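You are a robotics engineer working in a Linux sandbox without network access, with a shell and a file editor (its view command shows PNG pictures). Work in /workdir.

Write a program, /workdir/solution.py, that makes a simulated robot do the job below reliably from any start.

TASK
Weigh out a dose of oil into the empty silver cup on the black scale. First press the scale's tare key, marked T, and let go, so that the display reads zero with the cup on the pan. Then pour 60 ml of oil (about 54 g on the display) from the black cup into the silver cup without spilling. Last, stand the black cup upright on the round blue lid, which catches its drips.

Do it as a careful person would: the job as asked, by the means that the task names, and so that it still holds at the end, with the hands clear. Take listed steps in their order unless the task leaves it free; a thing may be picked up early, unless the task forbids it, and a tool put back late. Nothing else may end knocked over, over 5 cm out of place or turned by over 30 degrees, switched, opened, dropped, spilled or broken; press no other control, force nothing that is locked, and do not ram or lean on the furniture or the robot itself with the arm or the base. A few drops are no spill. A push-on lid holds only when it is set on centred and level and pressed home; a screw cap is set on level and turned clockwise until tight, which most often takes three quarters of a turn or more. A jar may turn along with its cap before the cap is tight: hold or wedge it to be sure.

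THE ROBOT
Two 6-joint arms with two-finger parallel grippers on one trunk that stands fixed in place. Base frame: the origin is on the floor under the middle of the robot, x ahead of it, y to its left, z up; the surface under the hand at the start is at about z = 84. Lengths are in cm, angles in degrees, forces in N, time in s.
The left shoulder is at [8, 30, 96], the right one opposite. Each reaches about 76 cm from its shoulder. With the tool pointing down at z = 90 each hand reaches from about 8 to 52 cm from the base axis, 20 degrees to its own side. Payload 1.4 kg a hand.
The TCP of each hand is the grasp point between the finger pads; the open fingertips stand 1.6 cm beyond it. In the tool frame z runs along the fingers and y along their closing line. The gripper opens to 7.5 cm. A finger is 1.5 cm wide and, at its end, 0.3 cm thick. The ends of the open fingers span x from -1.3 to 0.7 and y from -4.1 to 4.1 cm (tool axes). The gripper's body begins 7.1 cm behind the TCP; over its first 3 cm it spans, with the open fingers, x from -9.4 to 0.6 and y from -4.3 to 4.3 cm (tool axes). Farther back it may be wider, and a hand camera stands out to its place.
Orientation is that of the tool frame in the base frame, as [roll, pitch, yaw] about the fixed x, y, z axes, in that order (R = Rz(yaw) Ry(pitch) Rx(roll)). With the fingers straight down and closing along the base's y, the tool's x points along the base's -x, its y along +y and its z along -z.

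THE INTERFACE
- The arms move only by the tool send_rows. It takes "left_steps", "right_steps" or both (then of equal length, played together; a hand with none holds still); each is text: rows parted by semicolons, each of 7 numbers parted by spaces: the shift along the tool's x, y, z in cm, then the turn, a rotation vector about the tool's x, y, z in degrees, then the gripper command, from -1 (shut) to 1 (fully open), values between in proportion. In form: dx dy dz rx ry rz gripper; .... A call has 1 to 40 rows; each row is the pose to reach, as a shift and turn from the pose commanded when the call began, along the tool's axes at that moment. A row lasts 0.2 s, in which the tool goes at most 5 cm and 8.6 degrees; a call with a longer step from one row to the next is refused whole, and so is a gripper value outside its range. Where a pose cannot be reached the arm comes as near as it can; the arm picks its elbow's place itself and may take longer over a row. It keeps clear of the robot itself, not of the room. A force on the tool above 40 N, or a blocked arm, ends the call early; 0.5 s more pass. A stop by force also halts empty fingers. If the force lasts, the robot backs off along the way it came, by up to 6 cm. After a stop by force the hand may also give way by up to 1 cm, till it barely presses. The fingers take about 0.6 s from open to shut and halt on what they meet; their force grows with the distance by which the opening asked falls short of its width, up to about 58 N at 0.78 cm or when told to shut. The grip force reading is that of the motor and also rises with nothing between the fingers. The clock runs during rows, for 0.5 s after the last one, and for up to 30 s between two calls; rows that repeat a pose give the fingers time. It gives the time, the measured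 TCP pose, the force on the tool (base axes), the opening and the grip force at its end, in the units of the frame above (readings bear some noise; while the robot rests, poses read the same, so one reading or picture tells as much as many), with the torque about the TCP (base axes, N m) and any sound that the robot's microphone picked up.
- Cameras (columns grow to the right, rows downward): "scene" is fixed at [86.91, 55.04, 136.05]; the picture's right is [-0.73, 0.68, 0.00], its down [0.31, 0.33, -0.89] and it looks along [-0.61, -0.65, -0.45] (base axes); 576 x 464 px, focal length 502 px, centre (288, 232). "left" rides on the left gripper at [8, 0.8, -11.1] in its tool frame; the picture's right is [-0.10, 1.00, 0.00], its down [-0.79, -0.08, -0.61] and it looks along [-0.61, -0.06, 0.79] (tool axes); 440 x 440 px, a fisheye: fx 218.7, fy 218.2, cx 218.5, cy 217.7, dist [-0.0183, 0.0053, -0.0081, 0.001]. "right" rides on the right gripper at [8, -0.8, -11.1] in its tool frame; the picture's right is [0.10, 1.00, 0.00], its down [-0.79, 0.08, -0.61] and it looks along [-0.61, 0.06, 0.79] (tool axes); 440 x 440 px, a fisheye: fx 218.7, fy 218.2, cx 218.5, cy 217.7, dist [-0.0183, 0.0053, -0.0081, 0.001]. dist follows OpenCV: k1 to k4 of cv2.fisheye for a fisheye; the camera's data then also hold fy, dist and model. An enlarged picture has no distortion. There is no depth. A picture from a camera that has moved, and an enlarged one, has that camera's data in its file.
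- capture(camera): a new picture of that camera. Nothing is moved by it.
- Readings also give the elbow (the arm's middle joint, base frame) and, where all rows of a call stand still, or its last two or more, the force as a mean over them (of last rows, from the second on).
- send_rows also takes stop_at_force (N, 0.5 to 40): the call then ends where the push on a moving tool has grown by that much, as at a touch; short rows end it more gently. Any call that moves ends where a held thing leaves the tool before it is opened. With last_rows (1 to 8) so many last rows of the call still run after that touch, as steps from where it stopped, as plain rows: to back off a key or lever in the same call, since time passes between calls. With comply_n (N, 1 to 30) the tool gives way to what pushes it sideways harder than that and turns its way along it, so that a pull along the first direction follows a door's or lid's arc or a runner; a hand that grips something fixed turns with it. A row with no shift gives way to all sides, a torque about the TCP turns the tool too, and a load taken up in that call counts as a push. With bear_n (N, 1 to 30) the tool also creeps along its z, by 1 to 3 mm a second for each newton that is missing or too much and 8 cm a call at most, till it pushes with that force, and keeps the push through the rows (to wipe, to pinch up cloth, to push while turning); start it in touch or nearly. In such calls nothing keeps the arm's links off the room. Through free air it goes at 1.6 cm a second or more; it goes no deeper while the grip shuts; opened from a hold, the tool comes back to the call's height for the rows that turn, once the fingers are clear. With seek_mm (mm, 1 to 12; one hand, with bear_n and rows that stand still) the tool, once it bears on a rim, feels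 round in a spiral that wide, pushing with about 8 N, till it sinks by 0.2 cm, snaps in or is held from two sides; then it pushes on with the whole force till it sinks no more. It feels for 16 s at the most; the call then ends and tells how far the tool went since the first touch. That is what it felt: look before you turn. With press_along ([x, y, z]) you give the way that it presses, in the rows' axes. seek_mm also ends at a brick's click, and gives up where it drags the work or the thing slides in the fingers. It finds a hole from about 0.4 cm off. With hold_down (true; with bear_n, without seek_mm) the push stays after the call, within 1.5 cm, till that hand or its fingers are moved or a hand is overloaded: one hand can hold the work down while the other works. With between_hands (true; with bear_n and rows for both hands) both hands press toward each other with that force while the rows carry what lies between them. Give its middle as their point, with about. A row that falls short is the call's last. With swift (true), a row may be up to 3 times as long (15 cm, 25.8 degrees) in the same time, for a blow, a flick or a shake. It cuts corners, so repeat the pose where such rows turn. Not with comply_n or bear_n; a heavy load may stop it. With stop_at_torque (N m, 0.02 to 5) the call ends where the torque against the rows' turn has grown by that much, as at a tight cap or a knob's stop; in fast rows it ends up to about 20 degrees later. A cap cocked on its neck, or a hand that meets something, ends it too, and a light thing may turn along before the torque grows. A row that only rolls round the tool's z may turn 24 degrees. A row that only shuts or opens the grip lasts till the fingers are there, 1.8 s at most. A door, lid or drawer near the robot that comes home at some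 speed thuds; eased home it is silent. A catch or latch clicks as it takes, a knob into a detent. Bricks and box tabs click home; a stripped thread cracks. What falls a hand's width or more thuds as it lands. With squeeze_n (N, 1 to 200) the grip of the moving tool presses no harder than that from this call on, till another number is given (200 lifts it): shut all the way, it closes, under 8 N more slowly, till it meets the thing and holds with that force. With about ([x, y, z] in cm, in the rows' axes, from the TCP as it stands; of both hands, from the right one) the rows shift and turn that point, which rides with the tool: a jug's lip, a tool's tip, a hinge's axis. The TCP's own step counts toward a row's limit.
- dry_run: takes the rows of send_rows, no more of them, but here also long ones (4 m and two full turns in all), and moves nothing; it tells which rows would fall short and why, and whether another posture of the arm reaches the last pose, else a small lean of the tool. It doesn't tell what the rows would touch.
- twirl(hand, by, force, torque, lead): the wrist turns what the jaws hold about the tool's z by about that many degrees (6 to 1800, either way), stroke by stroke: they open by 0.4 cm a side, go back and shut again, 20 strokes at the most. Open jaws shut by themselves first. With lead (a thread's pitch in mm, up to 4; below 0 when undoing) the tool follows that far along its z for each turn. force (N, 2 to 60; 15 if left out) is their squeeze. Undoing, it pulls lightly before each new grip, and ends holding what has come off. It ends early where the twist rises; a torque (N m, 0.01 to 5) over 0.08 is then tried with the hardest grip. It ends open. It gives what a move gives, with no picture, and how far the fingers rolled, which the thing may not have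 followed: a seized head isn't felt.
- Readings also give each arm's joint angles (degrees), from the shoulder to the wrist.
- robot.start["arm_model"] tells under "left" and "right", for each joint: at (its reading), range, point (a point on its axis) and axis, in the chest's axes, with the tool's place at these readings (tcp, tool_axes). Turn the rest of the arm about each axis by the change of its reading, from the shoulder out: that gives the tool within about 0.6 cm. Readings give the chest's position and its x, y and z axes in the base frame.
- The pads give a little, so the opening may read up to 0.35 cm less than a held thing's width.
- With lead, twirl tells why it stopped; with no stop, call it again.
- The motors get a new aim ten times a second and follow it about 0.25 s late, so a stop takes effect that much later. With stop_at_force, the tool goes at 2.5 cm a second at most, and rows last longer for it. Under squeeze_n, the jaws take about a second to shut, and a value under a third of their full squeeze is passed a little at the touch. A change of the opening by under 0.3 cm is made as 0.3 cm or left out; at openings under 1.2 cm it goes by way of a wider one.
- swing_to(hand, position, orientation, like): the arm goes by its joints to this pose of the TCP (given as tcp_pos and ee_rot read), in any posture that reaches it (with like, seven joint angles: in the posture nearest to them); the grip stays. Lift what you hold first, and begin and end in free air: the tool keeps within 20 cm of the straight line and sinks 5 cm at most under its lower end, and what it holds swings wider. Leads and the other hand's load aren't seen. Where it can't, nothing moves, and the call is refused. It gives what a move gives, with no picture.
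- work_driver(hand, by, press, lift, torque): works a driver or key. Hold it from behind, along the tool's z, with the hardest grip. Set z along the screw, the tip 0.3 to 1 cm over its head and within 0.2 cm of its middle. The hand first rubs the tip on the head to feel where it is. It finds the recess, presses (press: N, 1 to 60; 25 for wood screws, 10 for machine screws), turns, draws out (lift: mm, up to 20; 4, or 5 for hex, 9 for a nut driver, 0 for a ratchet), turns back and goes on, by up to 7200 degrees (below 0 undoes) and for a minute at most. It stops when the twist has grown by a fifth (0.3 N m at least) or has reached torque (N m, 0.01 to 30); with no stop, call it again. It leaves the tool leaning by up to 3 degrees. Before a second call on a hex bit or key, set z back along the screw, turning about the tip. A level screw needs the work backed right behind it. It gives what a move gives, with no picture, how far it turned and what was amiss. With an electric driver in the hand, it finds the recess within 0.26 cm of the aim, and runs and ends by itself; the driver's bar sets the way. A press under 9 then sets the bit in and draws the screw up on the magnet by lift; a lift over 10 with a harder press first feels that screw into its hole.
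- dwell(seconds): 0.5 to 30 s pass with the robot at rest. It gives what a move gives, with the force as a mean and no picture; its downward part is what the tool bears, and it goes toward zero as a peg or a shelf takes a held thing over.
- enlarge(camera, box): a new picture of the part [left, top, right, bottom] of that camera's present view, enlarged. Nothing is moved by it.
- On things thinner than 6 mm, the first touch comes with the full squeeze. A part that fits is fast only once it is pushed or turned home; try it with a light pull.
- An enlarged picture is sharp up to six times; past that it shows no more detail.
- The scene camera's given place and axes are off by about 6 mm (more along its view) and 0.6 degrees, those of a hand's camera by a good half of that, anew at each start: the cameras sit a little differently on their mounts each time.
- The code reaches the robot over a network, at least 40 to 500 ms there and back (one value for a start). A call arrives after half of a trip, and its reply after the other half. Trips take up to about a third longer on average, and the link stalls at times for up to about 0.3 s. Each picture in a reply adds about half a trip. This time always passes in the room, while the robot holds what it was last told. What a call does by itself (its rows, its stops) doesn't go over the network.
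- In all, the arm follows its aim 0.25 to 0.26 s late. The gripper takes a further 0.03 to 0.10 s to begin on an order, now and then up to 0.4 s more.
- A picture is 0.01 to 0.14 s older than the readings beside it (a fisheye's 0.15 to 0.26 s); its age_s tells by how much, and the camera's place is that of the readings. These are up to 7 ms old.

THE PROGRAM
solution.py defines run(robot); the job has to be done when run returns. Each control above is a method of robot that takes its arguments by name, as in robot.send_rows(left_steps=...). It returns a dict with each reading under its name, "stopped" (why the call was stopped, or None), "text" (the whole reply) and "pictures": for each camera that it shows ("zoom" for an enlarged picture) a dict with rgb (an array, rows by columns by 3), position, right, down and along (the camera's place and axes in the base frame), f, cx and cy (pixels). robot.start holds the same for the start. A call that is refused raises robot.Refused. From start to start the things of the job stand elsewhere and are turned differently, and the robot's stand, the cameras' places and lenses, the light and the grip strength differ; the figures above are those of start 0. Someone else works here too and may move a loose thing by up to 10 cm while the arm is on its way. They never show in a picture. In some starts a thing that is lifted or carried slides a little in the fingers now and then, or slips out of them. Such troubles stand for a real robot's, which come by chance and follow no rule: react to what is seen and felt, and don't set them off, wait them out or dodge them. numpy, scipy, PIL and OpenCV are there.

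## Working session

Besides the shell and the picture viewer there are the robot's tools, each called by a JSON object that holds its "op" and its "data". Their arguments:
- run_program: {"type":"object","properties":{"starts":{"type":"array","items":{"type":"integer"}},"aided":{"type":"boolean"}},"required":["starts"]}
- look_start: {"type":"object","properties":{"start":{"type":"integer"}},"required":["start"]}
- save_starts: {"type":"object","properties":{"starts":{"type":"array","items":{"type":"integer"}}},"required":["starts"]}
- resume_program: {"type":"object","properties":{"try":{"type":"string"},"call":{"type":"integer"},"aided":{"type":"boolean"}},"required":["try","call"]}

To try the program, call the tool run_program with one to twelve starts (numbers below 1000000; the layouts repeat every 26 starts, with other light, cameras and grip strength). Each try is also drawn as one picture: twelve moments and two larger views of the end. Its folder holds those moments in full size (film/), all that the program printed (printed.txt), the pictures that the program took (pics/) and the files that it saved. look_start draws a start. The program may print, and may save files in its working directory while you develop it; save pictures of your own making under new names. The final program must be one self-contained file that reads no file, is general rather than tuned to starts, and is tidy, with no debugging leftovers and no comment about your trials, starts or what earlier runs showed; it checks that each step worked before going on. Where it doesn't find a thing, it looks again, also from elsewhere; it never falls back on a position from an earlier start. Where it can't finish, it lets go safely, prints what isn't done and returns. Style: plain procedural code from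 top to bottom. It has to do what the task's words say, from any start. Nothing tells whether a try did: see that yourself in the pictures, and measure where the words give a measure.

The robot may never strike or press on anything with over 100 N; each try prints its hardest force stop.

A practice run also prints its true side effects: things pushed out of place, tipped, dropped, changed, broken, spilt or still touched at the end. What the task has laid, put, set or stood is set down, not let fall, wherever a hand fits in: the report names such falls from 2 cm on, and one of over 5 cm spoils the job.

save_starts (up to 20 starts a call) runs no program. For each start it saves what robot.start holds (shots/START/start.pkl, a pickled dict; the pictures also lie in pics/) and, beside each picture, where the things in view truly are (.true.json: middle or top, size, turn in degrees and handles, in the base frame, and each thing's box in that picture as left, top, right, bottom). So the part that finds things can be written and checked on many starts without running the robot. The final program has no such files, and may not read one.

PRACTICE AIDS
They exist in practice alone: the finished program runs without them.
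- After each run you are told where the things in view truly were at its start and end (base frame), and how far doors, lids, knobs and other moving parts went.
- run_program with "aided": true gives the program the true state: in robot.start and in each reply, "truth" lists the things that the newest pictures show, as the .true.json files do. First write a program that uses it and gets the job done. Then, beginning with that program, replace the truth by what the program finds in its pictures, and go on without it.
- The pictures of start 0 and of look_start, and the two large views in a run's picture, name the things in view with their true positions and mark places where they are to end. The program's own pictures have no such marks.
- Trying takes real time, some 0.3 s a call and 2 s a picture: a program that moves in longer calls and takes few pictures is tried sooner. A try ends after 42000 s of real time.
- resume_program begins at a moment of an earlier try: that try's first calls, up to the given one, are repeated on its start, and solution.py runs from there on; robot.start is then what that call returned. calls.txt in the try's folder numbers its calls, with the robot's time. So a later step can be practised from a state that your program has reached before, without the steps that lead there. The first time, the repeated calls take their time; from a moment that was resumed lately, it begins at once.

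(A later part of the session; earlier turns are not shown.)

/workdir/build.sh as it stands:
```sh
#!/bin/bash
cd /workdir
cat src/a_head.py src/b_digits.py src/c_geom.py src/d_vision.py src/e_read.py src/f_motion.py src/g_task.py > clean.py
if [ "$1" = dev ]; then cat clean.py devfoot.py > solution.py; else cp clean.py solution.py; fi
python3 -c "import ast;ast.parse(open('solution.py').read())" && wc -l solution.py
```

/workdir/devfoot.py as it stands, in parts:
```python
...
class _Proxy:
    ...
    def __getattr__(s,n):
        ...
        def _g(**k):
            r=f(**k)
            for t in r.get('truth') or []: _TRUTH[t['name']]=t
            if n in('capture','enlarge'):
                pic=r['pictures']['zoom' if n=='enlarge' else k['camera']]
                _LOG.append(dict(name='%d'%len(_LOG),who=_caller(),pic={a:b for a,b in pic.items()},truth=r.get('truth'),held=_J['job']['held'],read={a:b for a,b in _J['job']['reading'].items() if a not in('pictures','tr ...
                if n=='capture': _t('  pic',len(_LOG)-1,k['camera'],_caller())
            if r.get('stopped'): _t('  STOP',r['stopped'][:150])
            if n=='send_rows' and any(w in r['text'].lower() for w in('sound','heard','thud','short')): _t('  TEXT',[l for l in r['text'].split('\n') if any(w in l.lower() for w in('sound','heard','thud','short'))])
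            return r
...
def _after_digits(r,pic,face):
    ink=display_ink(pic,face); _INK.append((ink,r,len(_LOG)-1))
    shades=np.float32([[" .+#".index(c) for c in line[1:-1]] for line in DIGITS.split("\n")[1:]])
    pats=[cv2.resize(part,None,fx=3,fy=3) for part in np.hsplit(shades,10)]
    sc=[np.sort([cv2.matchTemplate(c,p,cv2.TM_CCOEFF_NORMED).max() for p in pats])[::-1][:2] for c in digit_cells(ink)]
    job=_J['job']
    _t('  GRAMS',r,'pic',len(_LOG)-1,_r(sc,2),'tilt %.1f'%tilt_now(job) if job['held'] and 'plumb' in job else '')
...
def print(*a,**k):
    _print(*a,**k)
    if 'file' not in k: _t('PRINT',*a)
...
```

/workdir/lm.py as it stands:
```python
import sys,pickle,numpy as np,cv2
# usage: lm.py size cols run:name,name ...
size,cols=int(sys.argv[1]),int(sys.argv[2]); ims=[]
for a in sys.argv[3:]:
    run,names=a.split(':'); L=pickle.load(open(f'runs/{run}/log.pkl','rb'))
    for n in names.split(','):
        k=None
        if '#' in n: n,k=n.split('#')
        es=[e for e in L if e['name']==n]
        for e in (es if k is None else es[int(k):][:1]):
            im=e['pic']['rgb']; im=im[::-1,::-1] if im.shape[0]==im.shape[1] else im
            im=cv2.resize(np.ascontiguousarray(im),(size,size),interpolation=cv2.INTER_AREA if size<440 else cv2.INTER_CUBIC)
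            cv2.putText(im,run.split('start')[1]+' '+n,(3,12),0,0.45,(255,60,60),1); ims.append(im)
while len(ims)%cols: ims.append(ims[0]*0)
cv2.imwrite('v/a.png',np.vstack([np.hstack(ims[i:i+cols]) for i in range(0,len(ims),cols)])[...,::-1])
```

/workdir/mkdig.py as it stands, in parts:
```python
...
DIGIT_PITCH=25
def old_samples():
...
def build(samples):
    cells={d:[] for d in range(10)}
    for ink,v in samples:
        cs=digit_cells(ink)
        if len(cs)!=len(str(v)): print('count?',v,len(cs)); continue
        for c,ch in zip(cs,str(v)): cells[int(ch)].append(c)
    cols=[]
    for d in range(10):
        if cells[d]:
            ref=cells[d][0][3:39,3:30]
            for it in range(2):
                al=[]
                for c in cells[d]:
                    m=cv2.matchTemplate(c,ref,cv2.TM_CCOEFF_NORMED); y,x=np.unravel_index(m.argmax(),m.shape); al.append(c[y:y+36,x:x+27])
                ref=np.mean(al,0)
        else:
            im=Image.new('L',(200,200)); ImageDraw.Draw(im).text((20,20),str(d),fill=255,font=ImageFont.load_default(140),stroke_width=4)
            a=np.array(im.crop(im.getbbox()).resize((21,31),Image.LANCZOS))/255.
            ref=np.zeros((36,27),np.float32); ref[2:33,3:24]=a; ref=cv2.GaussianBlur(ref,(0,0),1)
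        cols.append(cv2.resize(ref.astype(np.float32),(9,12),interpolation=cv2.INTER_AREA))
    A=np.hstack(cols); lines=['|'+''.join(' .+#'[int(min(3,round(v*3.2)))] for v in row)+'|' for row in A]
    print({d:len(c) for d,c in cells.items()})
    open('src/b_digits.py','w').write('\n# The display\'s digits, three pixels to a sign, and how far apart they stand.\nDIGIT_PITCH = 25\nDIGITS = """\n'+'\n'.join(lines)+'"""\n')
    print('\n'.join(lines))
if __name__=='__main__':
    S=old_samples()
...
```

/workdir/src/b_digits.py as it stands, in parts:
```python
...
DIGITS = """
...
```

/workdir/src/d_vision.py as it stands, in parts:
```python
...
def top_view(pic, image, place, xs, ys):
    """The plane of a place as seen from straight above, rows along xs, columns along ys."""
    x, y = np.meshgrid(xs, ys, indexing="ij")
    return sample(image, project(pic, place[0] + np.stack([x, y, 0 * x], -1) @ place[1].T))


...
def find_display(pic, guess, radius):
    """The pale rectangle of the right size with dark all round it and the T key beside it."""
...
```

```bash
cd /workdir && cut -c1-190 runs/008_start0/trace.txt | head -130
```

```text
   2.2 move r 34.0 -30.0 106.0 | err 0.04 -0.06 -0.41 | -0.2 1.0 0.3 | sag 0.0 -0.1 -0.4 | F 0 -1 -1 | w 7.49 park<raise_hands
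   4.3 move l 34.0 30.0 106.0 | err 0.07 0.18 -0.32 | 0.3 0.8 0.1 | sag 0.1 0.2 -0.3 | F -2 1 -3 | w 7.49 park<raise_hands
   6.5 move r 37.0 -14.0 111.0 | err -0.08 -0.01 0.53 | 0.3 -1.2 -0.2 | sag -0.0 -0.1 0.1 | F -6 -3 -6 | w 7.49 survey<tare
   6.5   pic 0 right look<survey<tare
   6.5   find display 41.2 -11.5 85.2 | 0.5 -1.4 1.0
   6.5   find mouth r 9 seen 1.00 51.2 -11.4 93.2 | d 1.6 0.0 0.8 | lean 0.6 -0.8 -0.0
   6.5   find cup r 30.0 seen 1.00 42.9 3.2 88.1 | d -5.1 3.2 0.1 | lean -0.3 -1.8 0.1
   6.5   find lid r 30.0 seen 0.93 56.5 10.3 85.1 | d 8.5 10.3 0.5 | lean -1.2 -1.2 -0.0
  10.6 move r 40.6 -17.3 93.9 | err 0.13 0.17 0.41 | -0.0 -0.5 -0.1 | sag 0.1 0.1 0.5 | F 0 1 2 | w 0.0 settle<approach<tare
  11.5 move r 40.6 -17.3 93.9 | err -0.05 0.01 -0.30 | -0.1 0.4 -0.2 | sag 0.0 0.1 0.2 | F -2 0 0 | w 0.0 settle<approach<tare
  12.5 move r 40.6 -17.3 93.9 | err -0.05 -0.04 -0.29 | -0.2 0.3 0.2 | sag -0.0 0.1 -0.0 | F -1 -1 1 | w 0.0 settle<approach<tare
  12.5   pic 1 right look<locate<approach
  12.5   find display 40.1 -11.8 85.4 | -0.1 -0.2 1.3
  14.0 move r 39.6 -17.5 89.7 | err 0.05 -0.01 -0.17 | -0.2 0.3 0.0 | sag 0.0 0.0 -0.2 | F 3 2 -1 | w 0.0 settle<approach<tare
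  14.0   pic 2 right look<locate<approach
  14.0   find display 40.0 -11.7 85.5 | 0.5 -0.8 1.6
  15.3 move r 39.5 -17.4 88.8 | err 0.02 -0.08 0.05 | 0.1 0.0 -0.2 | sag 0.1 -0.0 -0.2 | F 4 1 -1 | w 0.0 settle<tare
  15.3   STOP stopped in row 8 (right hand): the force on the tool changed by as much as was asked; the commanded pose now lies on the row's line, as far along as t
  15.3   TEXT ['heard: click']
  17.6 move r 39.6 -17.4 84.3 | err 0.07 -0.04 3.61 | 0.4 -1.1 -0.1 | sag 0.0 0.0 0.0 | F 1 0 2 | w 0.0 tare
  19.2 move r 39.5 -17.5 94.3 | err -0.13 -0.10 -0.66 | -0.4 1.3 -0.1 | sag -0.1 -0.1 -0.7 | F -0 -1 -2 | w 0.0 tare
  20.7   pic 3 right look<watch_display<tare
  20.7   find display 40.0 -11.6 85.5 | 0.1 -0.4 1.6
  20.7   GRAMS 0 pic 4 0.90 0.78 
  22.6   GRAMS 0 pic 5 0.90 0.78 
  25.9 move r 34.9 -3.5 100.9 | err 0.16 0.05 0.24 | 0.2 0.2 -0.1 | sag 0.0 -0.0 -0.4 | F 3 2 2 | w 7.49 pick_up_cup<pour
  25.9   pic 6 right look<locate<pick_up_cup
  25.9   find cup r 4 seen 1.00 42.7 3.6 89.2 | d -0.2 0.4 1.1 | lean 0.4 -2.0 0.1
  27.0 move r 34.7 -3.4 101.9 | err 0.07 -0.05 -0.20 | -0.2 -0.2 -0.0 | sag 0.1 -0.1 -0.6 | F 1 1 -1 | w 7.49 settle<approach<pick_up_cup
  27.0   pic 7 right look<locate<approach
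  27.0   find cup r 4 seen 1.00 42.6 3.6 89.3 | d -0.0 0.0 0.0 | lean 0.5 -2.4 0.0
  29.0 move r 36.4 -2.0 94.0 | err -0.17 0.18 0.94 | 0.9 -0.8 0.2 | sag -0.1 0.1 0.3 | F 0 0 2 | w 7.49 settle<approach<pick_up_cup
  30.1 move r 36.4 -2.0 94.0 | err -0.15 -0.05 -0.25 | -0.2 0.0 0.2 | sag -0.2 0.0 0.1 | F -2 -1 1 | w 7.49 settle<approach<pick_up_cup
  31.1 move r 36.4 -2.0 94.0 | err -0.14 -0.10 -0.30 | -0.4 0.3 0.3 | sag -0.3 -0.1 -0.2 | F -2 -0 0 | w 7.49 settle<approach<pick_up_cup
  31.1   pic 8 right look<locate<approach
  31.1   find cup r 4 seen 0.94 42.4 3.2 89.5 | d -0.2 -0.4 0.2 | lean 0.3 -1.7 0.1
  32.7 move r 39.2 0.4 91.4 | err -0.18 -0.08 -0.15 | -0.6 -0.0 -0.1 | sag -0.5 -0.1 -0.4 | F -3 -1 1 | w 7.49 settle<approach<pick_up_cup
  32.7   pic 9 right look<locate<approach
  32.7   find cup r 4 seen 0.93 42.2 3.1 89.4 | d -0.2 -0.1 -0.1 | lean 0.9 -3.0 -0.0
  35.2 move r 41.9 2.9 91.4 | err 0.16 -0.02 0.24 | 0.4 -0.1 -0.1 | sag -0.4 -0.2 -0.1 | F -3 -2 0 | w 7.49 settle<pick_up_cup<pour
  36.2 move r 41.9 2.9 91.4 | err 0.10 0.11 0.02 | 0.2 -0.0 0.0 | sag -0.3 -0.0 -0.1 | F -1 -1 2 | w 7.49 settle<pick_up_cup<pour
  38.6 send 42.02 3.05 91.39 | sag -0.3 -0.0 -0.1 | 0.1 0.6 0.4 | F -0 -2 1 | w 6.16 ([84.0, 92.0], 0) set_fingers<pick_up_cup<pour
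  38.6   HOLD -0.03 0.02 2.03 | 0.0 0.3 -0.2
  38.6   pic 10 right look<pick_up_cup<pour
  38.6   follow 0.5 seen 0.76 d -0.08 -0.33 -0.12 | 0.4 -0.5 -0.1
  38.6   follow 2.0 seen 0.76 d -0.08 -0.33 -0.12 | 0.3 -0.3 -0.9
  40.7 move r 42.0 3.0 94.4 | err -0.62 -0.59 -2.56 | -2.6 2.8 0.1 | sag -0.9 -0.6 -2.6 | F -0 -0 -4 | w 6.16 settle<pick_up_cup<pour
  42.5 move r 42.0 3.0 94.4 | err 0.09 -0.07 -0.35 | -0.7 0.7 -0.3 | sag -0.8 -0.7 -3.0 | F -0 -0 -5 | w 6.16 settle<pick_up_cup<pour
  43.4 move r 42.0 3.0 94.4 | err 0.21 0.14 0.33 | 0.3 -0.3 -0.2 | sag -0.6 -0.5 -2.7 | F 2 2 -3 | w 6.16 settle<pick_up_cup<pour
  43.4   pic 11 right look<pick_up_cup<pour
  43.4   follow 0.5 seen 0.76 d -0.04 -0.29 -0.13 | 0.2 -0.2 -0.1
  43.4   follow 2.0 seen 0.76 d -0.04 -0.29 -0.12 | 0.2 -0.5 -0.3
  45.9 move r 42.2 3.2 102.0 | err 0.23 0.08 -0.18 | 0.2 -0.2 0.0 | sag -0.3 -0.5 -2.8 | F 0 0 -4 | w 6.16 rise<pick_up_cup<pour
  45.9   pic 12 right look<pick_up_cup<pour
  45.9   follow 0.5 seen 0.75 d -0.09 -0.31 -0.14 | 0.3 -0.2 -0.1
  45.9   follow 2.0 seen 0.74 d -0.10 -0.31 -0.14 | 0.2 -0.2 -0.3
  51.1 move r 47.1 -4.8 101.4 | err -0.14 0.39 1.48 | 1.3 -0.9 1.4 | sag -0.5 -0.1 -1.4 | F -2 -2 -1 | w 6.16 settle<approach<pour
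  52.4 move r 47.1 -4.8 101.4 | err 0.01 0.19 0.48 | 0.6 -0.5 0.0 | sag -0.5 0.1 -0.9 | F -0 1 0 | w 6.16 settle<approach<pour
  53.4 move r 47.1 -4.8 101.4 | err 0.08 -0.05 0.01 | 0.2 0.0 -0.2 | sag -0.4 0.1 -0.9 | F 2 2 0 | w 6.16 settle<approach<pour
  53.4   pic 13 right look<locate<approach
  53.4   follow 0.5 seen 0.78 d 0.02 -0.32 -0.08 | 0.4 -0.7 -0.0
  53.4   follow 2.0 seen 0.77 d 0.02 -0.31 -0.07 | 0.4 -0.8 -0.6
  53.4   find mouth r 4 seen 0.93 49.6 -11.9 93.7 | d -1.6 -0.6 0.5 | lean 1.1 0.1 -0.0
  58.6 move l 36.0 16.3 104.5 | err -0.15 0.21 -0.09 | 0.4 -0.1 0.4 | sag -0.1 0.4 -0.4 | F -3 0 -2 | w 6.16 pour
  58.6   pic 14 left look<watch_display<pour
  58.6   find display 38.3 -10.9 85.6 | 0.0 2.1 1.8
  58.6   GRAMS None pic 15 0.44 0.44 0.89 0.79 tilt 1.1
  58.6   GRAMS None pic 16 0.45 0.44 0.88 0.79 tilt 1.1
  58.6   GRAMS None pic 17 0.46 0.44 0.88 0.79 tilt 1.1
  60.6 move r 45.5 -5.5 102.0 | err 0.29 -0.16 -0.82 | -1.0 0.8 -0.3 | sag -0.1 -0.1 -1.7 | F 1 1 -2 | w 6.16 pour
  65.6 move l 34.0 30.0 106.0 | err 0.03 -0.41 -0.02 | -0.8 -0.1 -0.9 | sag -0.0 0.0 -0.4 | F -6 -1 -4 | w 6.16 park<pour
  65.6 PRINT pour: cannot read the display
  66.5 move r 45.4 -5.4 101.9 | err -0.11 0.11 -0.26 | 0.2 0.3 0.0 | sag -0.2 -0.0 -2.0 | F 2 3 -1 | w 6.16 settle<approach<pour
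  67.5 move r 45.4 -5.4 101.9 | err -0.02 0.02 -0.01 | 0.1 0.0 0.1 | sag -0.2 0.0 -2.0 | F 2 3 -2 | w 6.16 settle<approach<pour
  67.5   pic 18 right look<locate<approach
  67.5   follow 0.5 seen 0.77 d -0.00 -0.31 -0.11 | 0.2 -0.6 -0.0
  67.5   follow 2.0 seen 0.76 d -0.00 -0.31 -0.11 | 0.2 -0.7 -0.4
  67.5   find mouth r 4 seen 0.83 50.3 -12.3 93.6 | d 0.6 -0.3 -0.2 | lean 0.5 -0.3 -0.0
  72.1 move l 31.0 13.3 106.5 | err 0.17 0.41 0.04 | 0.6 0.3 1.3 | sag 0.2 0.4 -0.3 | F 2 -1 2 | w 6.16 pour
  72.1   pic 19 left look<watch_display<pour
  72.1   find display 38.9 -13.2 83.3 | -1.1 -0.1 0.9
  72.1   GRAMS None pic 20 0.48 0.47 0.91 0.81 tilt 0.5
  72.1   GRAMS None pic 21 0.48 0.47 0.91 0.81 tilt 0.5
  72.1   GRAMS None pic 22 0.49 0.48 0.91 0.81 tilt 0.5
  73.7 move r 46.0 -5.8 101.7 | err -0.10 0.10 0.28 | -0.1 -0.5 -0.4 | sag -0.4 0.1 -1.7 | F 2 2 -2 | w 6.16 pour
  78.0 move l 34.0 30.0 106.0 | err -0.19 -0.36 -0.01 | -0.6 -0.5 -1.2 | sag -0.0 0.1 -0.3 | F -4 0 -3 | w 6.16 park<pour
  78.0 PRINT pour: cannot read the display
  79.0 move r 46.1 -5.7 101.7 | err -0.21 -0.23 0.21 | 0.1 -0.4 0.3 | sag -0.6 -0.2 -1.5 | F -1 -2 -3 | w 6.16 settle<approach<pour
  80.0 move r 46.1 -5.7 101.7 | err -0.01 0.04 0.20 | 0.0 -0.2 0.1 | sag -0.6 -0.1 -1.3 | F -3 -4 -2 | w 6.16 settle<approach<pour
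  80.0   pic 23 right look<locate<approach
  80.0   follow 0.5 seen 0.76 d -0.00 -0.34 -0.09 | 0.4 -0.5 -0.2
  80.0   follow 2.0 seen 0.76 d 0.00 -0.34 -0.09 | 0.3 -0.5 -1.5
  80.0   find mouth r 4 seen 0.84 49.8 -12.0 93.6 | d -0.4 0.3 0.1 | lean 0.8 0.0 -0.0
  85.2 move l 36.0 16.3 104.5 | err -0.09 0.43 -0.13 | 1.0 0.4 1.0 | sag -0.1 0.5 -0.4 | F -3 2 -2 | w 6.16 pour
  85.2   pic 24 left look<watch_display<pour
  85.2   find display 38.2 -10.8 85.7 | 1.0 1.0 1.3
  85.2   GRAMS None pic 25 0.48 0.46 0.87 0.80 tilt 0.8
  85.2   GRAMS None pic 26 0.46 0.44 0.87 0.79 tilt 0.8
  85.2   GRAMS None pic 27 0.47 0.47 0.87 0.80 tilt 0.8
  86.7 move r 45.7 -5.5 101.9 | err 0.18 -0.13 -0.20 | -0.2 0.3 -0.4 | sag -0.4 -0.3 -1.5 | F -2 -2 -3 | w 6.16 pour
  91.7 move l 34.0 30.0 106.0 | err 0.08 -0.46 0.13 | -0.9 -0.5 -1.2 | sag -0.0 0.0 -0.3 | F -3 1 -2 | w 6.16 park<pour
  91.7 PRINT pour: cannot read the display
  92.7 move r 45.7 -5.5 101.8 | err 0.17 0.00 0.02 | 0.0 0.2 -0.2 | sag -0.2 -0.2 -1.4 | F 1 1 -2 | w 6.16 settle<approach<pour
  92.7   pic 28 right look<locate<approach
  92.7   follow 0.5 seen 0.74 d 0.01 -0.31 -0.09 | 0.2 -0.6 -0.0
  92.7   follow 2.0 seen 0.75 d 0.00 -0.30 -0.09 | 0.2 -0.6 -0.7
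  92.7   find mouth r 4 seen 0.82 50.1 -12.0 93.6 | d 0.2 -0.0 -0.1 | lean 0.6 -0.4 0.0
  97.5 move l 31.0 13.3 106.5 | err 0.10 0.44 -0.01 | 0.7 0.6 1.1 | sag 0.1 0.5 -0.3 | F -3 2 -2 | w 6.16 pour
  97.5   pic 29 left look<watch_display<pour
  97.5   find display 39.0 -13.2 83.2 | -1.3 -0.0 0.7
  97.5   GRAMS None pic 30 0.52 0.46 0.91 0.81 tilt 0.9
  97.5   GRAMS None pic 31 0.51 0.48 0.91 0.81 tilt 0.9
  97.5   GRAMS None pic 32 0.47 0.46 0.91 0.80 tilt 0.9
  99.1 move r 45.9 -5.6 101.8 | err -0.02 0.09 -0.29 | -0.3 0.1 -0.1 | sag -0.2 -0.1 -1.7 | F 3 4 -1 | w 6.16 pour
 103.4 move l 34.0 30.0 106.0 | err -0.11 -0.38 0.05 | -0.8 -0.4 -1.0 | sag -0.0 0.1 -0.3 | F -3 -0 -3 | w 6.16 park<pour
 103.4 PRINT pour: cannot read the display
 108.4 move r 42.0 3.0 101.4 | err -0.22 -0.21 -0.40 | -0.5 0.4 -0.4 | sag -0.4 -0.3 -2.1 | F 0 1 -1 | w 6.16 settle<put_cup_back
 109.4 move r 42.0 3.0 101.4 | err -0.20 -0.16 -0.32 | -0.3 0.3 -0.2 | sag -0.6 -0.5 -2.5 | F -2 -1 -3 | w 6.16 settle<put_cup_back
 110.4 move r 42.0 3.0 101.4 | err 0.03 0.16 0.48 | 0.3 -0.4 0.2 | sag -0.6 -0.3 -2.0 | F -3 -1 -4 | w 6.16 settle<put_cup_back
 114.7 move r 42.0 3.0 92.4 | err -0.02 0.07 0.73 | 0.5 -0.6 0.0 | sag -0.6 -0.3 -1.2 | F -0 -0 1 | w 6.16 settle<set_down<put_cup_back
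 115.9 move r 42.0 3.0 92.4 | err -0.10 -0.02 -0.09 | 0.0 0.0 0.1 | sag -0.7 -0.3 -1.3 | F -0 0 0 | w 6.16 settle<set_down<put_cup_back
 116.9 send 42.00 3.11 91.90 | sag -0.7 -0.2 -1.2 | -1.6 2.8 0.1 | F -1 1 1 | w 6.16 ([84.4, 92.5], 0) set_down<put_cup_back
 117.8 send 41.93 3.06 91.44 | sag -0.7 -0.3 -1.2 | -1.6 2.7 0.1 | F -2 -0 1 | w 6.16 ([84.0, 92.0], 0) set_down<put_cup_back
 118.8 send 42.12 3.20 91.45 | sag -0.5 -0.1 -0.7 | -0.9 1.9 -0.0 | F -1 0 2 | w 6.16 ([84.0, 92.1], 1) set_down<put_cup_back
 119.8 send 42.25 3.36 91.45 | sag -0.4 0.0 -0.2 | -0.3 1.3 -0.0 | F -0 1 2 | w 6.16 ([84.0, 92.1], 1) set_down<put_cup_back
 120.8 send 42.35 3.51 91.39 | sag -0.3 0.2 0.3 | 0.3 0.6 0.1 | F -1 -1 3 | w 6.16 ([84.0, 92.1], 0) set_down<put_cup_back
 122.7 send 42.38 3.47 91.23 | sag -0.3 0.1 0.1 | 0.2 0.8 0.0 | F -2 -1 2 | w 7.49 ([84.0, 92.0], 0) set_fingers<set_down<put_cup_back
 126.3 move r 37.1 -1.3 102.0 | err 0.17 -0.10 -0.82 | -0.5 0.6 -0.1 | sag -0.1 0.0 -0.7 | F -0 0 -3 | w 7.49 rise<set_down<put_cup_back
 126.3 PRINT Not done: pouring 54 g of oil, standing the black cup on the lid
```

```bash
cd /workdir && python3 lm.py 300 5 008_start0:4,15,20,10,13; grep -o "STOP.*" runs/008_start0/trace.txt; grep -n "stopped in row" runs/008_start0/calls.txt | cut -c1-600
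```

```text
STOP stopped in row 8 (right hand): the force on the tool changed by as much as was asked; the commanded pose now lies on the row's line, as far along as t
```

View /workdir/v/a.png

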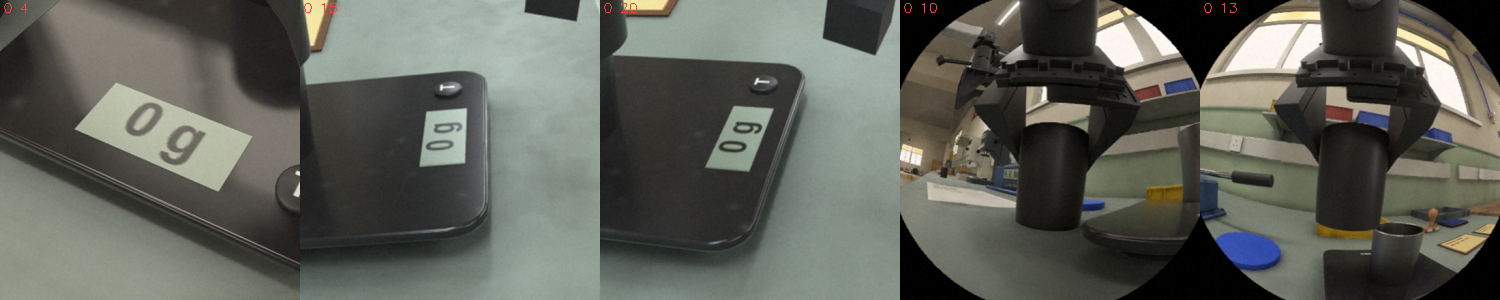

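```bash
cd /workdir && cat > inkv.py <<'E'
import pickle,sys,numpy as np,cv2
# usage: inkv.py cols run [run...]
cols=int(sys.argv[1]); ims=[]
for run in sys.argv[2:]:
    last=None
    for ink,r,k in pickle.load(open(f'runs/{run}/ink.pkl','rb')):
        im=np.pad(np.uint8(255*(1-ink)),((12,2),(2,2)),constant_values=200); cv2.putText(im,f'{k}:{r}',(2,10),0,0.38,0,1); ims.append(im)
while len(ims)%cols: ims.append(ims[0]*0)
cv2.imwrite('v/a.png',np.vstack([np.hstack(ims[i:i+cols]) for i in range(0,len(ims),cols)]))
E
python3 inkv.py 7 008_start0 && python3 -c "
import cv2; a=cv2.imread('v/a.png'); cv2.imwrite('v/a.png',cv2.resize(a,None,fx=1.8,fy=1.8))"
```

```text
(no output)
```

View /workdir/v/a.png

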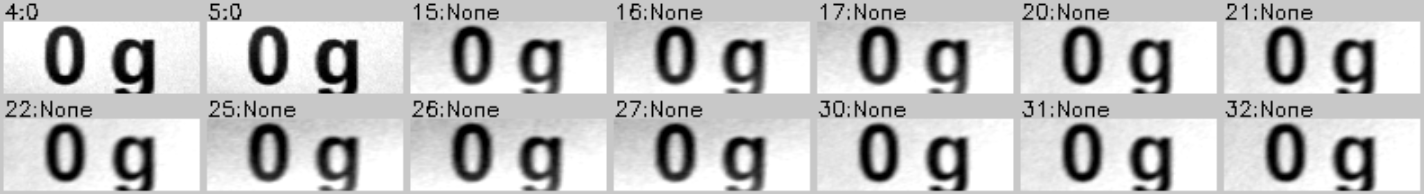

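```bash
cd /workdir && cat > src/e_read.py <<'E'


def display_ink(pic, display):
    """The display's face at 20 pixels to the cm: 0 where it is pale, 1 where it is dark."""
    grey = pic["rgb"].astype(np.float32).mean(2)
    face = top_view(pic, grey, display, np.linspace(1.15, -0.8, 40), np.linspace(2.8, -2.8, 113))
    face = cv2.GaussianBlur(face, (0, 0), 1.0)
    ink = 1 - face / np.maximum(cv2.morphologyEx(face, cv2.MORPH_CLOSE, np.ones((1, 29))), 1)
    return np.clip(ink / max(np.percentile(ink, 96), 0.1), 0, 1).astype(np.float32)


def digit_cells(ink):
    """The digits' cells from left to right, counted back from the unit at the text's end."""
    inked = np.flatnonzero(np.sum(ink[4:36] > 0.5, 0) > 2)
    if not len(inked):
        return []
    count = round((inked[-1] - inked[0] - 36) / DIGIT_PITCH)
    middles = [inked[-1] - 51 - DIGIT_PITCH * k for k in reversed(range(count))]
    padded = np.pad(ink, ((4, 2), (17, 0)))
    return [padded[:, middle:middle + 35] for middle in middles if middle >= 0]


def read_digits(pic, display):
    """The number on the display, or None where it cannot be read for sure."""
    shades = np.float32([[SHADES.index(sign) for sign in line[1:-1]] for line in DIGITS.split("\n")[1:]])
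    patterns = [cv2.resize(part, None, fx=3, fy=3) for part in np.hsplit(shades, 10)]
    text = ""
    for cell in digit_cells(display_ink(pic, display)):
        scores = [cv2.matchTemplate(cell, pattern, cv2.TM_CCOEFF_NORMED).max() for pattern in patterns]
        if max(scores) < 0.8:
            return None
        text += str(np.argmax(scores))
    return int(text) if text else None
E
python3 - <<'E'
s=open('/workdir/mkdig.py').read()
s=s.replace("ref=cells[d][0][3:39,3:30]","ref=cells[d][0][5:41,4:31]")
s=s.replace("' .+#'[int(min(3,round(v*3.2)))]","' .:-+*#@'[int(min(7,round(v*7.2)))]")
s=s.replace("DIGIT_PITCH = 25\\n","DIGIT_PITCH = 25\\nSHADES = \" .:-+*#@\"\\n")
open('/workdir/mkdig.py','w').write(s)
s=open('/workdir/devfoot.py').read()
s=s.replace('" .+#".index(c)','SHADES.index(c)').replace("r['stopped'][:150]","r['stopped'][:400]")
open('/workdir/devfoot.py','w').write(s)
E
python3 mkdig.py && ./build.sh dev && cat > t1.py <<'E'
from mkdig import *
exec(open('src/b_digits.py').read(),globals()); import mkdig; mkdig.DIGITS=DIGITS; mkdig.SHADES=SHADES
shades=np.float32([[SHADES.index(c) for c in line[1:-1]] for line in DIGITS.split("\n")[1:]])
pats=[cv2.resize(part,None,fx=3,fy=3) for part in np.hsplit(shades,10)]
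def sc(ink): return [np.array([cv2.matchTemplate(c,p,cv2.TM_CCOEFF_NORMED).max() for p in pats]) for c in digit_cells(ink)]
S=old_samples()
for e in pickle.load(open('runs/008_start0/log.pkl','rb')):
    if e['name'] in('4','15','20'): S.append((display_ink(e['pic'],find_display(e['pic'],np.array([39.4,-12,85.8]),10)),0))
for ink,v in S: print(v,[(int(s.argmax()),'%.2f %.2f'%tuple(np.sort(s)[::-1][:2])) for s in sc(ink)],end='; ')
E
python3 t1.py
```

```text
{0: 11, 1: 4, 2: 2, 3: 5, 4: 3, 5: 0, 6: 0, 7: 1, 8: 0, 9: 1}
|   :--:.    .--:     :--:.   .-+-:.     .:-:  .:----.    .::.   .::::::.   :::     .-+-:. |
|  :#@@@+.  :*@@+.   -#@@#+. .*#@@#-.    -##+. :@@@@@+   -#@@*.  :*#####- .+#@@*.  .*@@@#+.|
|..+#+-*#: :*#@@+.  .**--*#: -#*--#*:   .*@@+. -@+---.  :##-*@+ . :::-**- -@*-*@+  +@@++##-|
|.:##:.+#+ .--*@+.  .-- .+#+ :-: .*#-  .-###+. +@-..    +@-.:#* -    :**: +@- :@* .+@*..*#-|
|.-#*. -#*   .+@+. .    :*#+    .+##:  :***#+. +@###+. .#@###*: :   .+#+. -@*:+@+ .+@+..+@+|
| :#*. -##   .+@*. .   .*@*:   :*@#-. .+*:-#+. *@#+#@- .#@#+#@- .   -#*:  .#@@@#:  -@#--#@*|
|.-#*. -##   .+@*. .  :*@#-    .+#@*: -#-.-#*. +*. :@*..#@: :@*.:  .*#+.  +@*+*@+  :*@@@@@*|
|:-##: -@*   .+@*. : :*@*:    .  :*@+.+#+-*##- ++  .##..##. .##.+. :##:  .##. .##.  :-++*@*|
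|::*#:.+@*   .+@*. ..-#+.    -*-..+@+ :***###-.##: -@*  *@: :@* *..+@*.  .##: :##. .::..*#-|
|. -#*+##-  .-*@#+: .#@#++-: -##++#@-    .-@*. +@#*#@:  :@#*#@- + .*@*.   +@#*#@+  .+*-+#+.|
|. .*@@@+.. +##@##+ :#@@@@@* .+@@@@*.     :#*. .+##*-    -##*-  : .*@+.   .+###+. : :*##*: |
|   .:-:.   .:::::.  ::::::.  .:--:.      .:.    ...      ...      .:.      ...   .  :-:.  |
816 solution.py
0 [(0, '0.96 0.84')]; 0 [(0, '0.96 0.84')]; 3 [(3, '0.97 0.74')]; 10 [(1, '0.98 0.73'), (0, '0.94 0.84')]; 19 [(1, '0.98 0.72'), (9, '0.97 0.76')]; 30 [(3, '0.96 0.71'), (0, '0.92 0.78')]; 30 [(3, '0.96 0.70'), (0, '0.91 0.80')]; 0 [(0, '0.96 0.84')]; 0 [(0, '0.96 0.85')]; 0 [(0, '0.96 0.85')]; 4 [(4, '0.98 0.70')]; 11 [(1, '0.98 0.73'), (1, '0.97 0.69')]; 20 [(2, '0.96 0.68'), (0, '0.92 0.83')]; 30 [(3, '0.96 0.70'), (0, '0.92 0.81')]; 37 [(3, '0.95 0.75'), (7, '0.98 0.68')]; 42 [(4, '0.96 0.67'), (2, '0.94 0.69')]; 40 [(4, '0.94 0.67'), (0, '0.89 0.78')]; 0 [(0, '0.96 0.83')]; 0 [(0, '0.95 0.84')]; 0 [(0, '0.95 0.85')]; 
```

```bash
cd /workdir && python3 - <<'E'
s=open('/workdir/mkdig.py').read()
s=s.replace("[5:41,4:31]","[5:41,5:29]").replace("x:x+27","x:x+24").replace("np.zeros((36,27),np.float32); ref[2:33,3:24]=a","np.zeros((36,24),np.float32); ref[2:34,2:22]=a").replace("(9,12)","(8,12)").replace("resize((21,31)","resize((20,32)")
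open('/workdir/mkdig.py','w').write(s)
E
python3 mkdig.py && ./build.sh dev && python3 t1.py
```

```text
{0: 11, 1: 4, 2: 2, 3: 5, 4: 3, 5: 0, 6: 0, 7: 1, 8: 0, 9: 1}
|  .:--:.   :--.   .:--:   :-+-:     .::. .----:    ::.   .:::-::  .::.    :-+-:.|
| .-#@@#- .-#@#-  .+#@@#- :#@@@#:   .+##- +@@@@#. .+#@#:  -#####* :#@@#:  :#@@@#-|
| :*#++#* -#@@#-  :**:-#*.+#+:+#+   :*@#- *#---:  +@*+@#...::-+** *@++@*..*@#+*@*|
|.-#*..*# :--##-  :-: .*#.--. -#*  .+###-.**..   .##:.*#.:   .-#+.##..*#.:#@-.:##|
|.+@+..+@   :*@-      -##   .:*@+ .-*+*#-.#@##*. :@###*- .   :*#-.*#::##.:#@- :##|
|.+@+..+@   .*@-     :#@+   -#@*: :*+:+#-.#@*#@* :@@#*@*    .+#+. -@@@@+ .*@*-+@@|
|.+@+..+@   .*@-.  .-#@*:   :*##+.+*:.*@+.#+..#@:-@*..*@:.  :##- .*@**@*. -#@@@@@|
|.+@*..+@   .*@+.. -#@+.   . .-##.*#+-*#*.+:  +@::@+  +@:-  +@*. :@*..*@: .:+++#@|
|.:#*..*@   .*@+...*#-.  .+*: :#@.-***##*:@+  *@::@*  *@:- .*@+. -@+  +@: .::.:##|
|..*#**##  :+#@*- -#@*++-.+@#+*@#    .*@+.##++@*..*@++@*.: :#@-  .##--##. :*+-+#-|
|. :#@@#- .*##@## -@@@@@# :*@@@#+    .+#+ -#@@*:  :#@@#: . :##-   -#@@#- . -#@#+.|
|   .:-:.  .::::: .::::::  .:--:.     .:.  .::.    .::.    .::.    .::.  . .:-:. |
816 solution.py
0 [(0, '0.97 0.79')]; 0 [(0, '0.97 0.79')]; 3 [(3, '0.96 0.75')]; 10 [(1, '0.98 0.73'), (0, '0.95 0.78')]; 19 [(1, '0.98 0.72'), (9, '0.97 0.76')]; 30 [(3, '0.95 0.74'), (0, '0.92 0.74')]; 30 [(3, '0.95 0.73'), (0, '0.92 0.76')]; 0 [(0, '0.97 0.78')]; 0 [(0, '0.97 0.79')]; 0 [(0, '0.97 0.78')]; 4 [(4, '0.97 0.69')]; 11 [(1, '0.98 0.73'), (1, '0.98 0.71')]; 20 [(2, '0.96 0.66'), (0, '0.93 0.76')]; 30 [(3, '0.95 0.72'), (0, '0.92 0.75')]; 37 [(3, '0.95 0.72'), (7, '0.97 0.69')]; 42 [(4, '0.96 0.67'), (2, '0.94 0.69')]; 40 [(4, '0.94 0.67'), (0, '0.90 0.76')]; 0 [(0, '0.96 0.77')]; 0 [(0, '0.97 0.78')]; 0 [(0, '0.97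 0.78')]; 
```

{"op": "run_program", "data": {"starts": [0], "aided": true}}

```text
start 0: the program ran to its end; ended at 223 s after 207 calls; force stops 0; side effects: none; picture: runs/009_start0/film.png
truly, at the start (base frame, cm): kitchen scale tare button middle [39.4, -17.5, 85.9], slid to -0.0 (shut 0.0, open 0.2); drip cup middle [41.8, 2.6, 88.0], turned -139.0 degrees; oil cup middle [49.8, -12.0, 89.3], turned 0.0 degrees; grease tub lid middle [55.0, 9.0, 84.6], turned 0.0 degrees; drill chart middle [39.0, 20.0, 84.0], its own corners [[32.2, 9.1, 84.0], [46.9, 9.9, 84.0], [45.8, 30.9, 84.0], [31.1, 30.1, 84.0]], 100% lying open; route card pasted on hardboard middle [55.0, -36.0, 84.2], turned -86.0 degrees; counting scale middle [48.0, -12.0, 84.9], turned -90.0 degrees; clutch tester lever middle [61.0, 18.6, 95.4], turned to -0.0 degrees (shut 0.0, open 70.0); route card pasted on hardboard middle [55.0, -52.0, 84.2], turned -86.0 degrees; rubber stamp middle [70.0, -36.0, 87.9], turned -90.0 degrees; test report middle [39.5, -63.0, 84.0], its own corners [[31.7, -73.2, 84.0], [46.5, -73.8, 84.0], [47.3, -52.8, 84.0], [32.5, -52.2, 84.0]], 100% lying open; flange nut middle [73.2, -18.0, 85.2], turned -79.0 degrees; ink pad middle [72.0, -50.0, 84.7], turned -90.0 degrees; flange nut middle [73.2, -12.0, 85.2], turned -87.0 degrees; nut tray middle [76.0, -12.0, 86.0], turned -90.0 degrees; flange nut middle [78.8, -18.0, 85.2], turned -78.0 degrees
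truly, at the end (base frame, cm): kitchen scale tare button middle [39.4, -17.5, 85.9], slid to -0.0 (shut 0.0, open 0.2); drip cup middle [42.6, 2.8, 88.0], turned -140.0 degrees; oil cup middle [49.8, -12.0, 89.3], turned 0.0 degrees; grease tub lid middle [55.0, 9.0, 84.6], turned 0.0 degrees; counting scale middle [48.0, -12.0, 84.9], turned -90.0 degrees; drill chart middle [39.0, 20.0, 84.0], its own corners [[32.2, 9.1, 84.0], [46.9, 9.9, 84.0], [45.8, 30.9, 84.0], [31.1, 30.1, 84.0]], 100% lying open; clutch tester lever middle [61.0, 18.6, 95.4], turned to -0.0 degrees (shut 0.0, open 70.0); flange nut middle [73.2, -6.0, 85.2], turned -70.0 degrees; inspection bench middle drawer middle [45.0, 30.0, 68.2], slid to 0.0 (shut 0.0, open 38.0); flange nut middle [73.2, -12.0, 85.2], turned -87.0 degrees; route card pasted on hardboard middle [55.0, -36.0, 84.2], turned -86.0 degrees; flange nut middle [73.2, -18.0, 85.2], turned -79.0 degrees; nut tray middle [76.0, -12.0, 86.0], turned -90.0 degrees; flange nut middle [78.8, -6.0, 85.2], turned -110.0 degrees
truly, parts that move: kitchen scale tare button slides from 0 (shut) to 2 (open) mm: -0 at the start, -0 to 0.1 on the way, -0 at the end; clutch tester lever turns from 0 (shut) to 70 (open) degrees: -0 at the start, -0 to -0 on the way, -0 at the end; inspection bench middle drawer slides from 0 (shut) to 380 (open) mm: 0 at the start, 0 to 0 on the way, 0 at the end; inspection bench right drawer slides from 0 (shut) to 380 (open) mm: 0 at the start, 0 to 0 on the way, 0 at the end
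pour: the silver cup is no longer under the lip
pour: the silver cup is no longer under the lip
pour: the silver cup is no longer under the lip
pour: the silver cup is no longer under the lip
Not done: pouring 54 g of oil, standing the black cup on the lid
```

```bash
cd /workdir && grep -E "STOP|TEXT" runs/009_start0/trace.txt; grep -vE "follow|  pic " runs/009_start0/trace.txt | awk '$1>55 && $1<100' | cut -c1-130
```

```text
  13.9   STOP stopped in row 8 (right hand): the force on the tool changed by as much as was asked; the commanded pose now lies on the row's line, as far along as the tool got
  13.9   TEXT ['heard: click']
  56.7 move l 36.0 16.2 104.5 | err -0.14 0.22 -0.06 | 0.4 -0.1 0.6 | sag -0.0 0.4 -0.4 | F -2 0 -1 | w 6.12 pour
  56.7   find display 38.2 -11.2 85.4 | 0.5 1.9 1.0
  56.7   GRAMS 0 pic 15 0.97 0.78 tilt 0.9
  58.6   GRAMS 0 pic 16 0.96 0.78 tilt 0.9
  62.7 move r 48.2 -9.2 103.4 | err -0.05 -0.23 -1.27 | -1.5 1.1 -0.8 | sag -0.5 -0.2 -2.3 | F 0 1 -5 | w 6.12 settle<pour
  63.9 move r 48.2 -9.2 103.4 | err 0.01 -0.06 -0.20 | -0.2 0.4 -0.2 | sag -0.5 -0.2 -2.5 | F -0 1 -4 | w 6.12 settle<pour
  63.9   GRAMS 0 pic 17 0.97 0.78 tilt 25.1
  63.9   find mouth r 2 seen 0.73 50.0 -12.1 93.8 | d 0.0 0.1 0.2 | lean 0.3 -0.9 0.0
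  65.5 move r 48.2 -9.1 102.7 | err 0.07 0.05 0.54 | 0.2 -0.6 0.1 | sag -0.4 -0.2 -2.0 | F 4 3 0 | w 6.12 tilt_to<meter_out<pour
  65.5   GRAMS 0 pic 19 0.97 0.79 tilt 27.4
  65.5   find mouth r 2 seen 0.80 50.1 -12.1 93.7 | d 0.1 -0.0 -0.1 | lean 0.2 -1.1 -0.0
  67.2 move r 48.3 -9.0 102.0 | err -0.10 -0.06 0.49 | 0.3 -0.5 0.0 | sag -0.5 -0.2 -1.5 | F -1 -0 -3 | w 6.12 tilt_to<meter_out<p
  67.2   GRAMS 0 pic 21 0.96 0.78 tilt 29.9
  67.2   find mouth r 2 seen 0.72 49.9 -11.9 93.8 | d -0.2 0.1 0.1 | lean 0.5 -0.4 0.0
  68.9 move r 48.1 -8.9 101.6 | err 0.00 0.02 0.42 | 0.1 -0.7 0.0 | sag -0.5 -0.2 -1.1 | F 0 1 0 | w 6.12 tilt_to<meter_out<pour
  68.9   GRAMS 0 pic 23 0.96 0.78 tilt 32.1
  68.9   find mouth r 2 seen 0.68 50.2 -12.0 93.6 | d 0.3 -0.1 -0.3 | lean -0.1 -1.4 -0.0
  70.6 move r 48.4 -9.0 100.9 | err -0.13 -0.08 0.23 | 0.3 -0.0 0.0 | sag -0.6 -0.3 -0.9 | F -0 0 0 | w 6.12 tilt_to<meter_out<pou
  70.6   GRAMS 0 pic 25 0.97 0.78 tilt 34.8
  70.6   find mouth r 2 seen 0.63 50.1 -12.0 93.6 | d -0.1 0.0 -0.0 | lean -0.1 -1.3 -0.0
  72.3 move r 48.3 -9.0 100.5 | err 0.01 0.04 -0.14 | -0.2 0.0 0.2 | sag -0.6 -0.3 -1.0 | F 1 2 -1 | w 6.12 tilt_to<meter_out<pour
  72.3   GRAMS 0 pic 27 0.96 0.78 tilt 37.2
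  72.3   find mouth r 2 seen 0.55 49.0 -11.4 94.4 | d -1.1 0.6 0.8 | lean 1.4 -0.2 0.0
  74.0 move r 47.2 -8.4 101.0 | err 0.32 -0.15 -0.93 | -0.3 1.0 -0.3 | sag -0.3 -0.4 -1.9 | F 2 1 -2 | w 6.12 tilt_to<meter_out<po
  74.0   GRAMS 0 pic 29 0.96 0.78 tilt 39.9
  74.0   find mouth r 2 seen 0.53 49.5 -11.5 93.9 | d 0.5 -0.1 -0.5 | lean -0.5 0.1 0.0
  75.7 move r 47.8 -8.5 100.2 | err -0.24 0.15 -0.07 | -0.3 0.1 0.2 | sag -0.6 -0.3 -2.0 | F 2 2 -2 | w 6.12 tilt_to<meter_out<pou
  75.7   GRAMS 0 pic 31 0.97 0.78 tilt 42.2
  75.7   find mouth r 2 seen 0.58 50.0 -11.9 93.6 | d 0.5 -0.4 -0.3 | lean -0.2 -0.7 -0.0
  77.4 move r 48.2 -8.9 99.7 | err -0.18 -0.05 0.55 | 0.3 -0.6 -0.2 | sag -0.7 -0.3 -1.5 | F -8 -0 -4 | w 6.12 tilt_to<meter_out<p
  77.4   GRAMS 0 pic 33 0.97 0.78 tilt 44.7
  77.4   find mouth r 2 seen 0.59 50.2 -12.0 93.4 | d 0.3 -0.2 -0.3 | lean -0.0 -1.7 0.0
  79.1 move r 48.5 -9.1 99.3 | err -0.12 -0.12 -0.08 | 0.1 0.1 0.1 | sag -0.9 -0.4 -1.5 | F -4 -1 -3 | w 6.12 tilt_to<meter_out<po
  79.1   GRAMS 2 pic 35 0.95 0.69 tilt 47.3
  79.1   find mouth r 2 seen 0.44 49.1 -11.5 94.2 | d -1.2 0.5 0.8 | lean 0.1 0.8 0.0
  83.8 move r 46.1 -5.3 101.5 | err 0.43 0.22 0.49 | 1.4 0.1 0.3 | sag -0.4 -0.2 -1.0 | F -1 0 -0 | w 6.12 pour
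  88.8 move l 34.0 30.0 106.0 | err 0.01 -0.36 0.02 | -0.7 0.0 -0.9 | sag 0.0 0.0 -0.4 | F -4 1 -2 | w 6.12 park<pour
  88.8 PRINT pour: the silver cup is no longer under the lip
  89.7 move r 46.1 -5.1 101.4 | err 0.11 0.04 0.11 | 0.0 -0.5 0.2 | sag -0.3 -0.2 -1.0 | F 0 0 -0 | w 6.12 settle<approach<pour
  89.7   find mouth r 4 seen 0.89 50.1 -12.1 93.5 | d -0.2 -0.1 0.2 | lean 0.5 -0.4 -0.0
  94.3 move l 31.0 13.2 106.5 | err 0.09 0.42 -0.07 | 0.6 0.6 1.1 | sag 0.1 0.4 -0.4 | F 0 0 -0 | w 6.12 pour
  94.3   find display 38.6 -12.0 84.2 | -0.7 0.8 1.4
  94.3   GRAMS 4 pic 39 0.95 0.66 tilt 0.5
  96.2   GRAMS 4 pic 40 0.95 0.67 tilt 0.5
```

```bash
cd /workdir && python3 lm.py 400 4 009_start0:18,28,32,36
```

```text
(no output)
```

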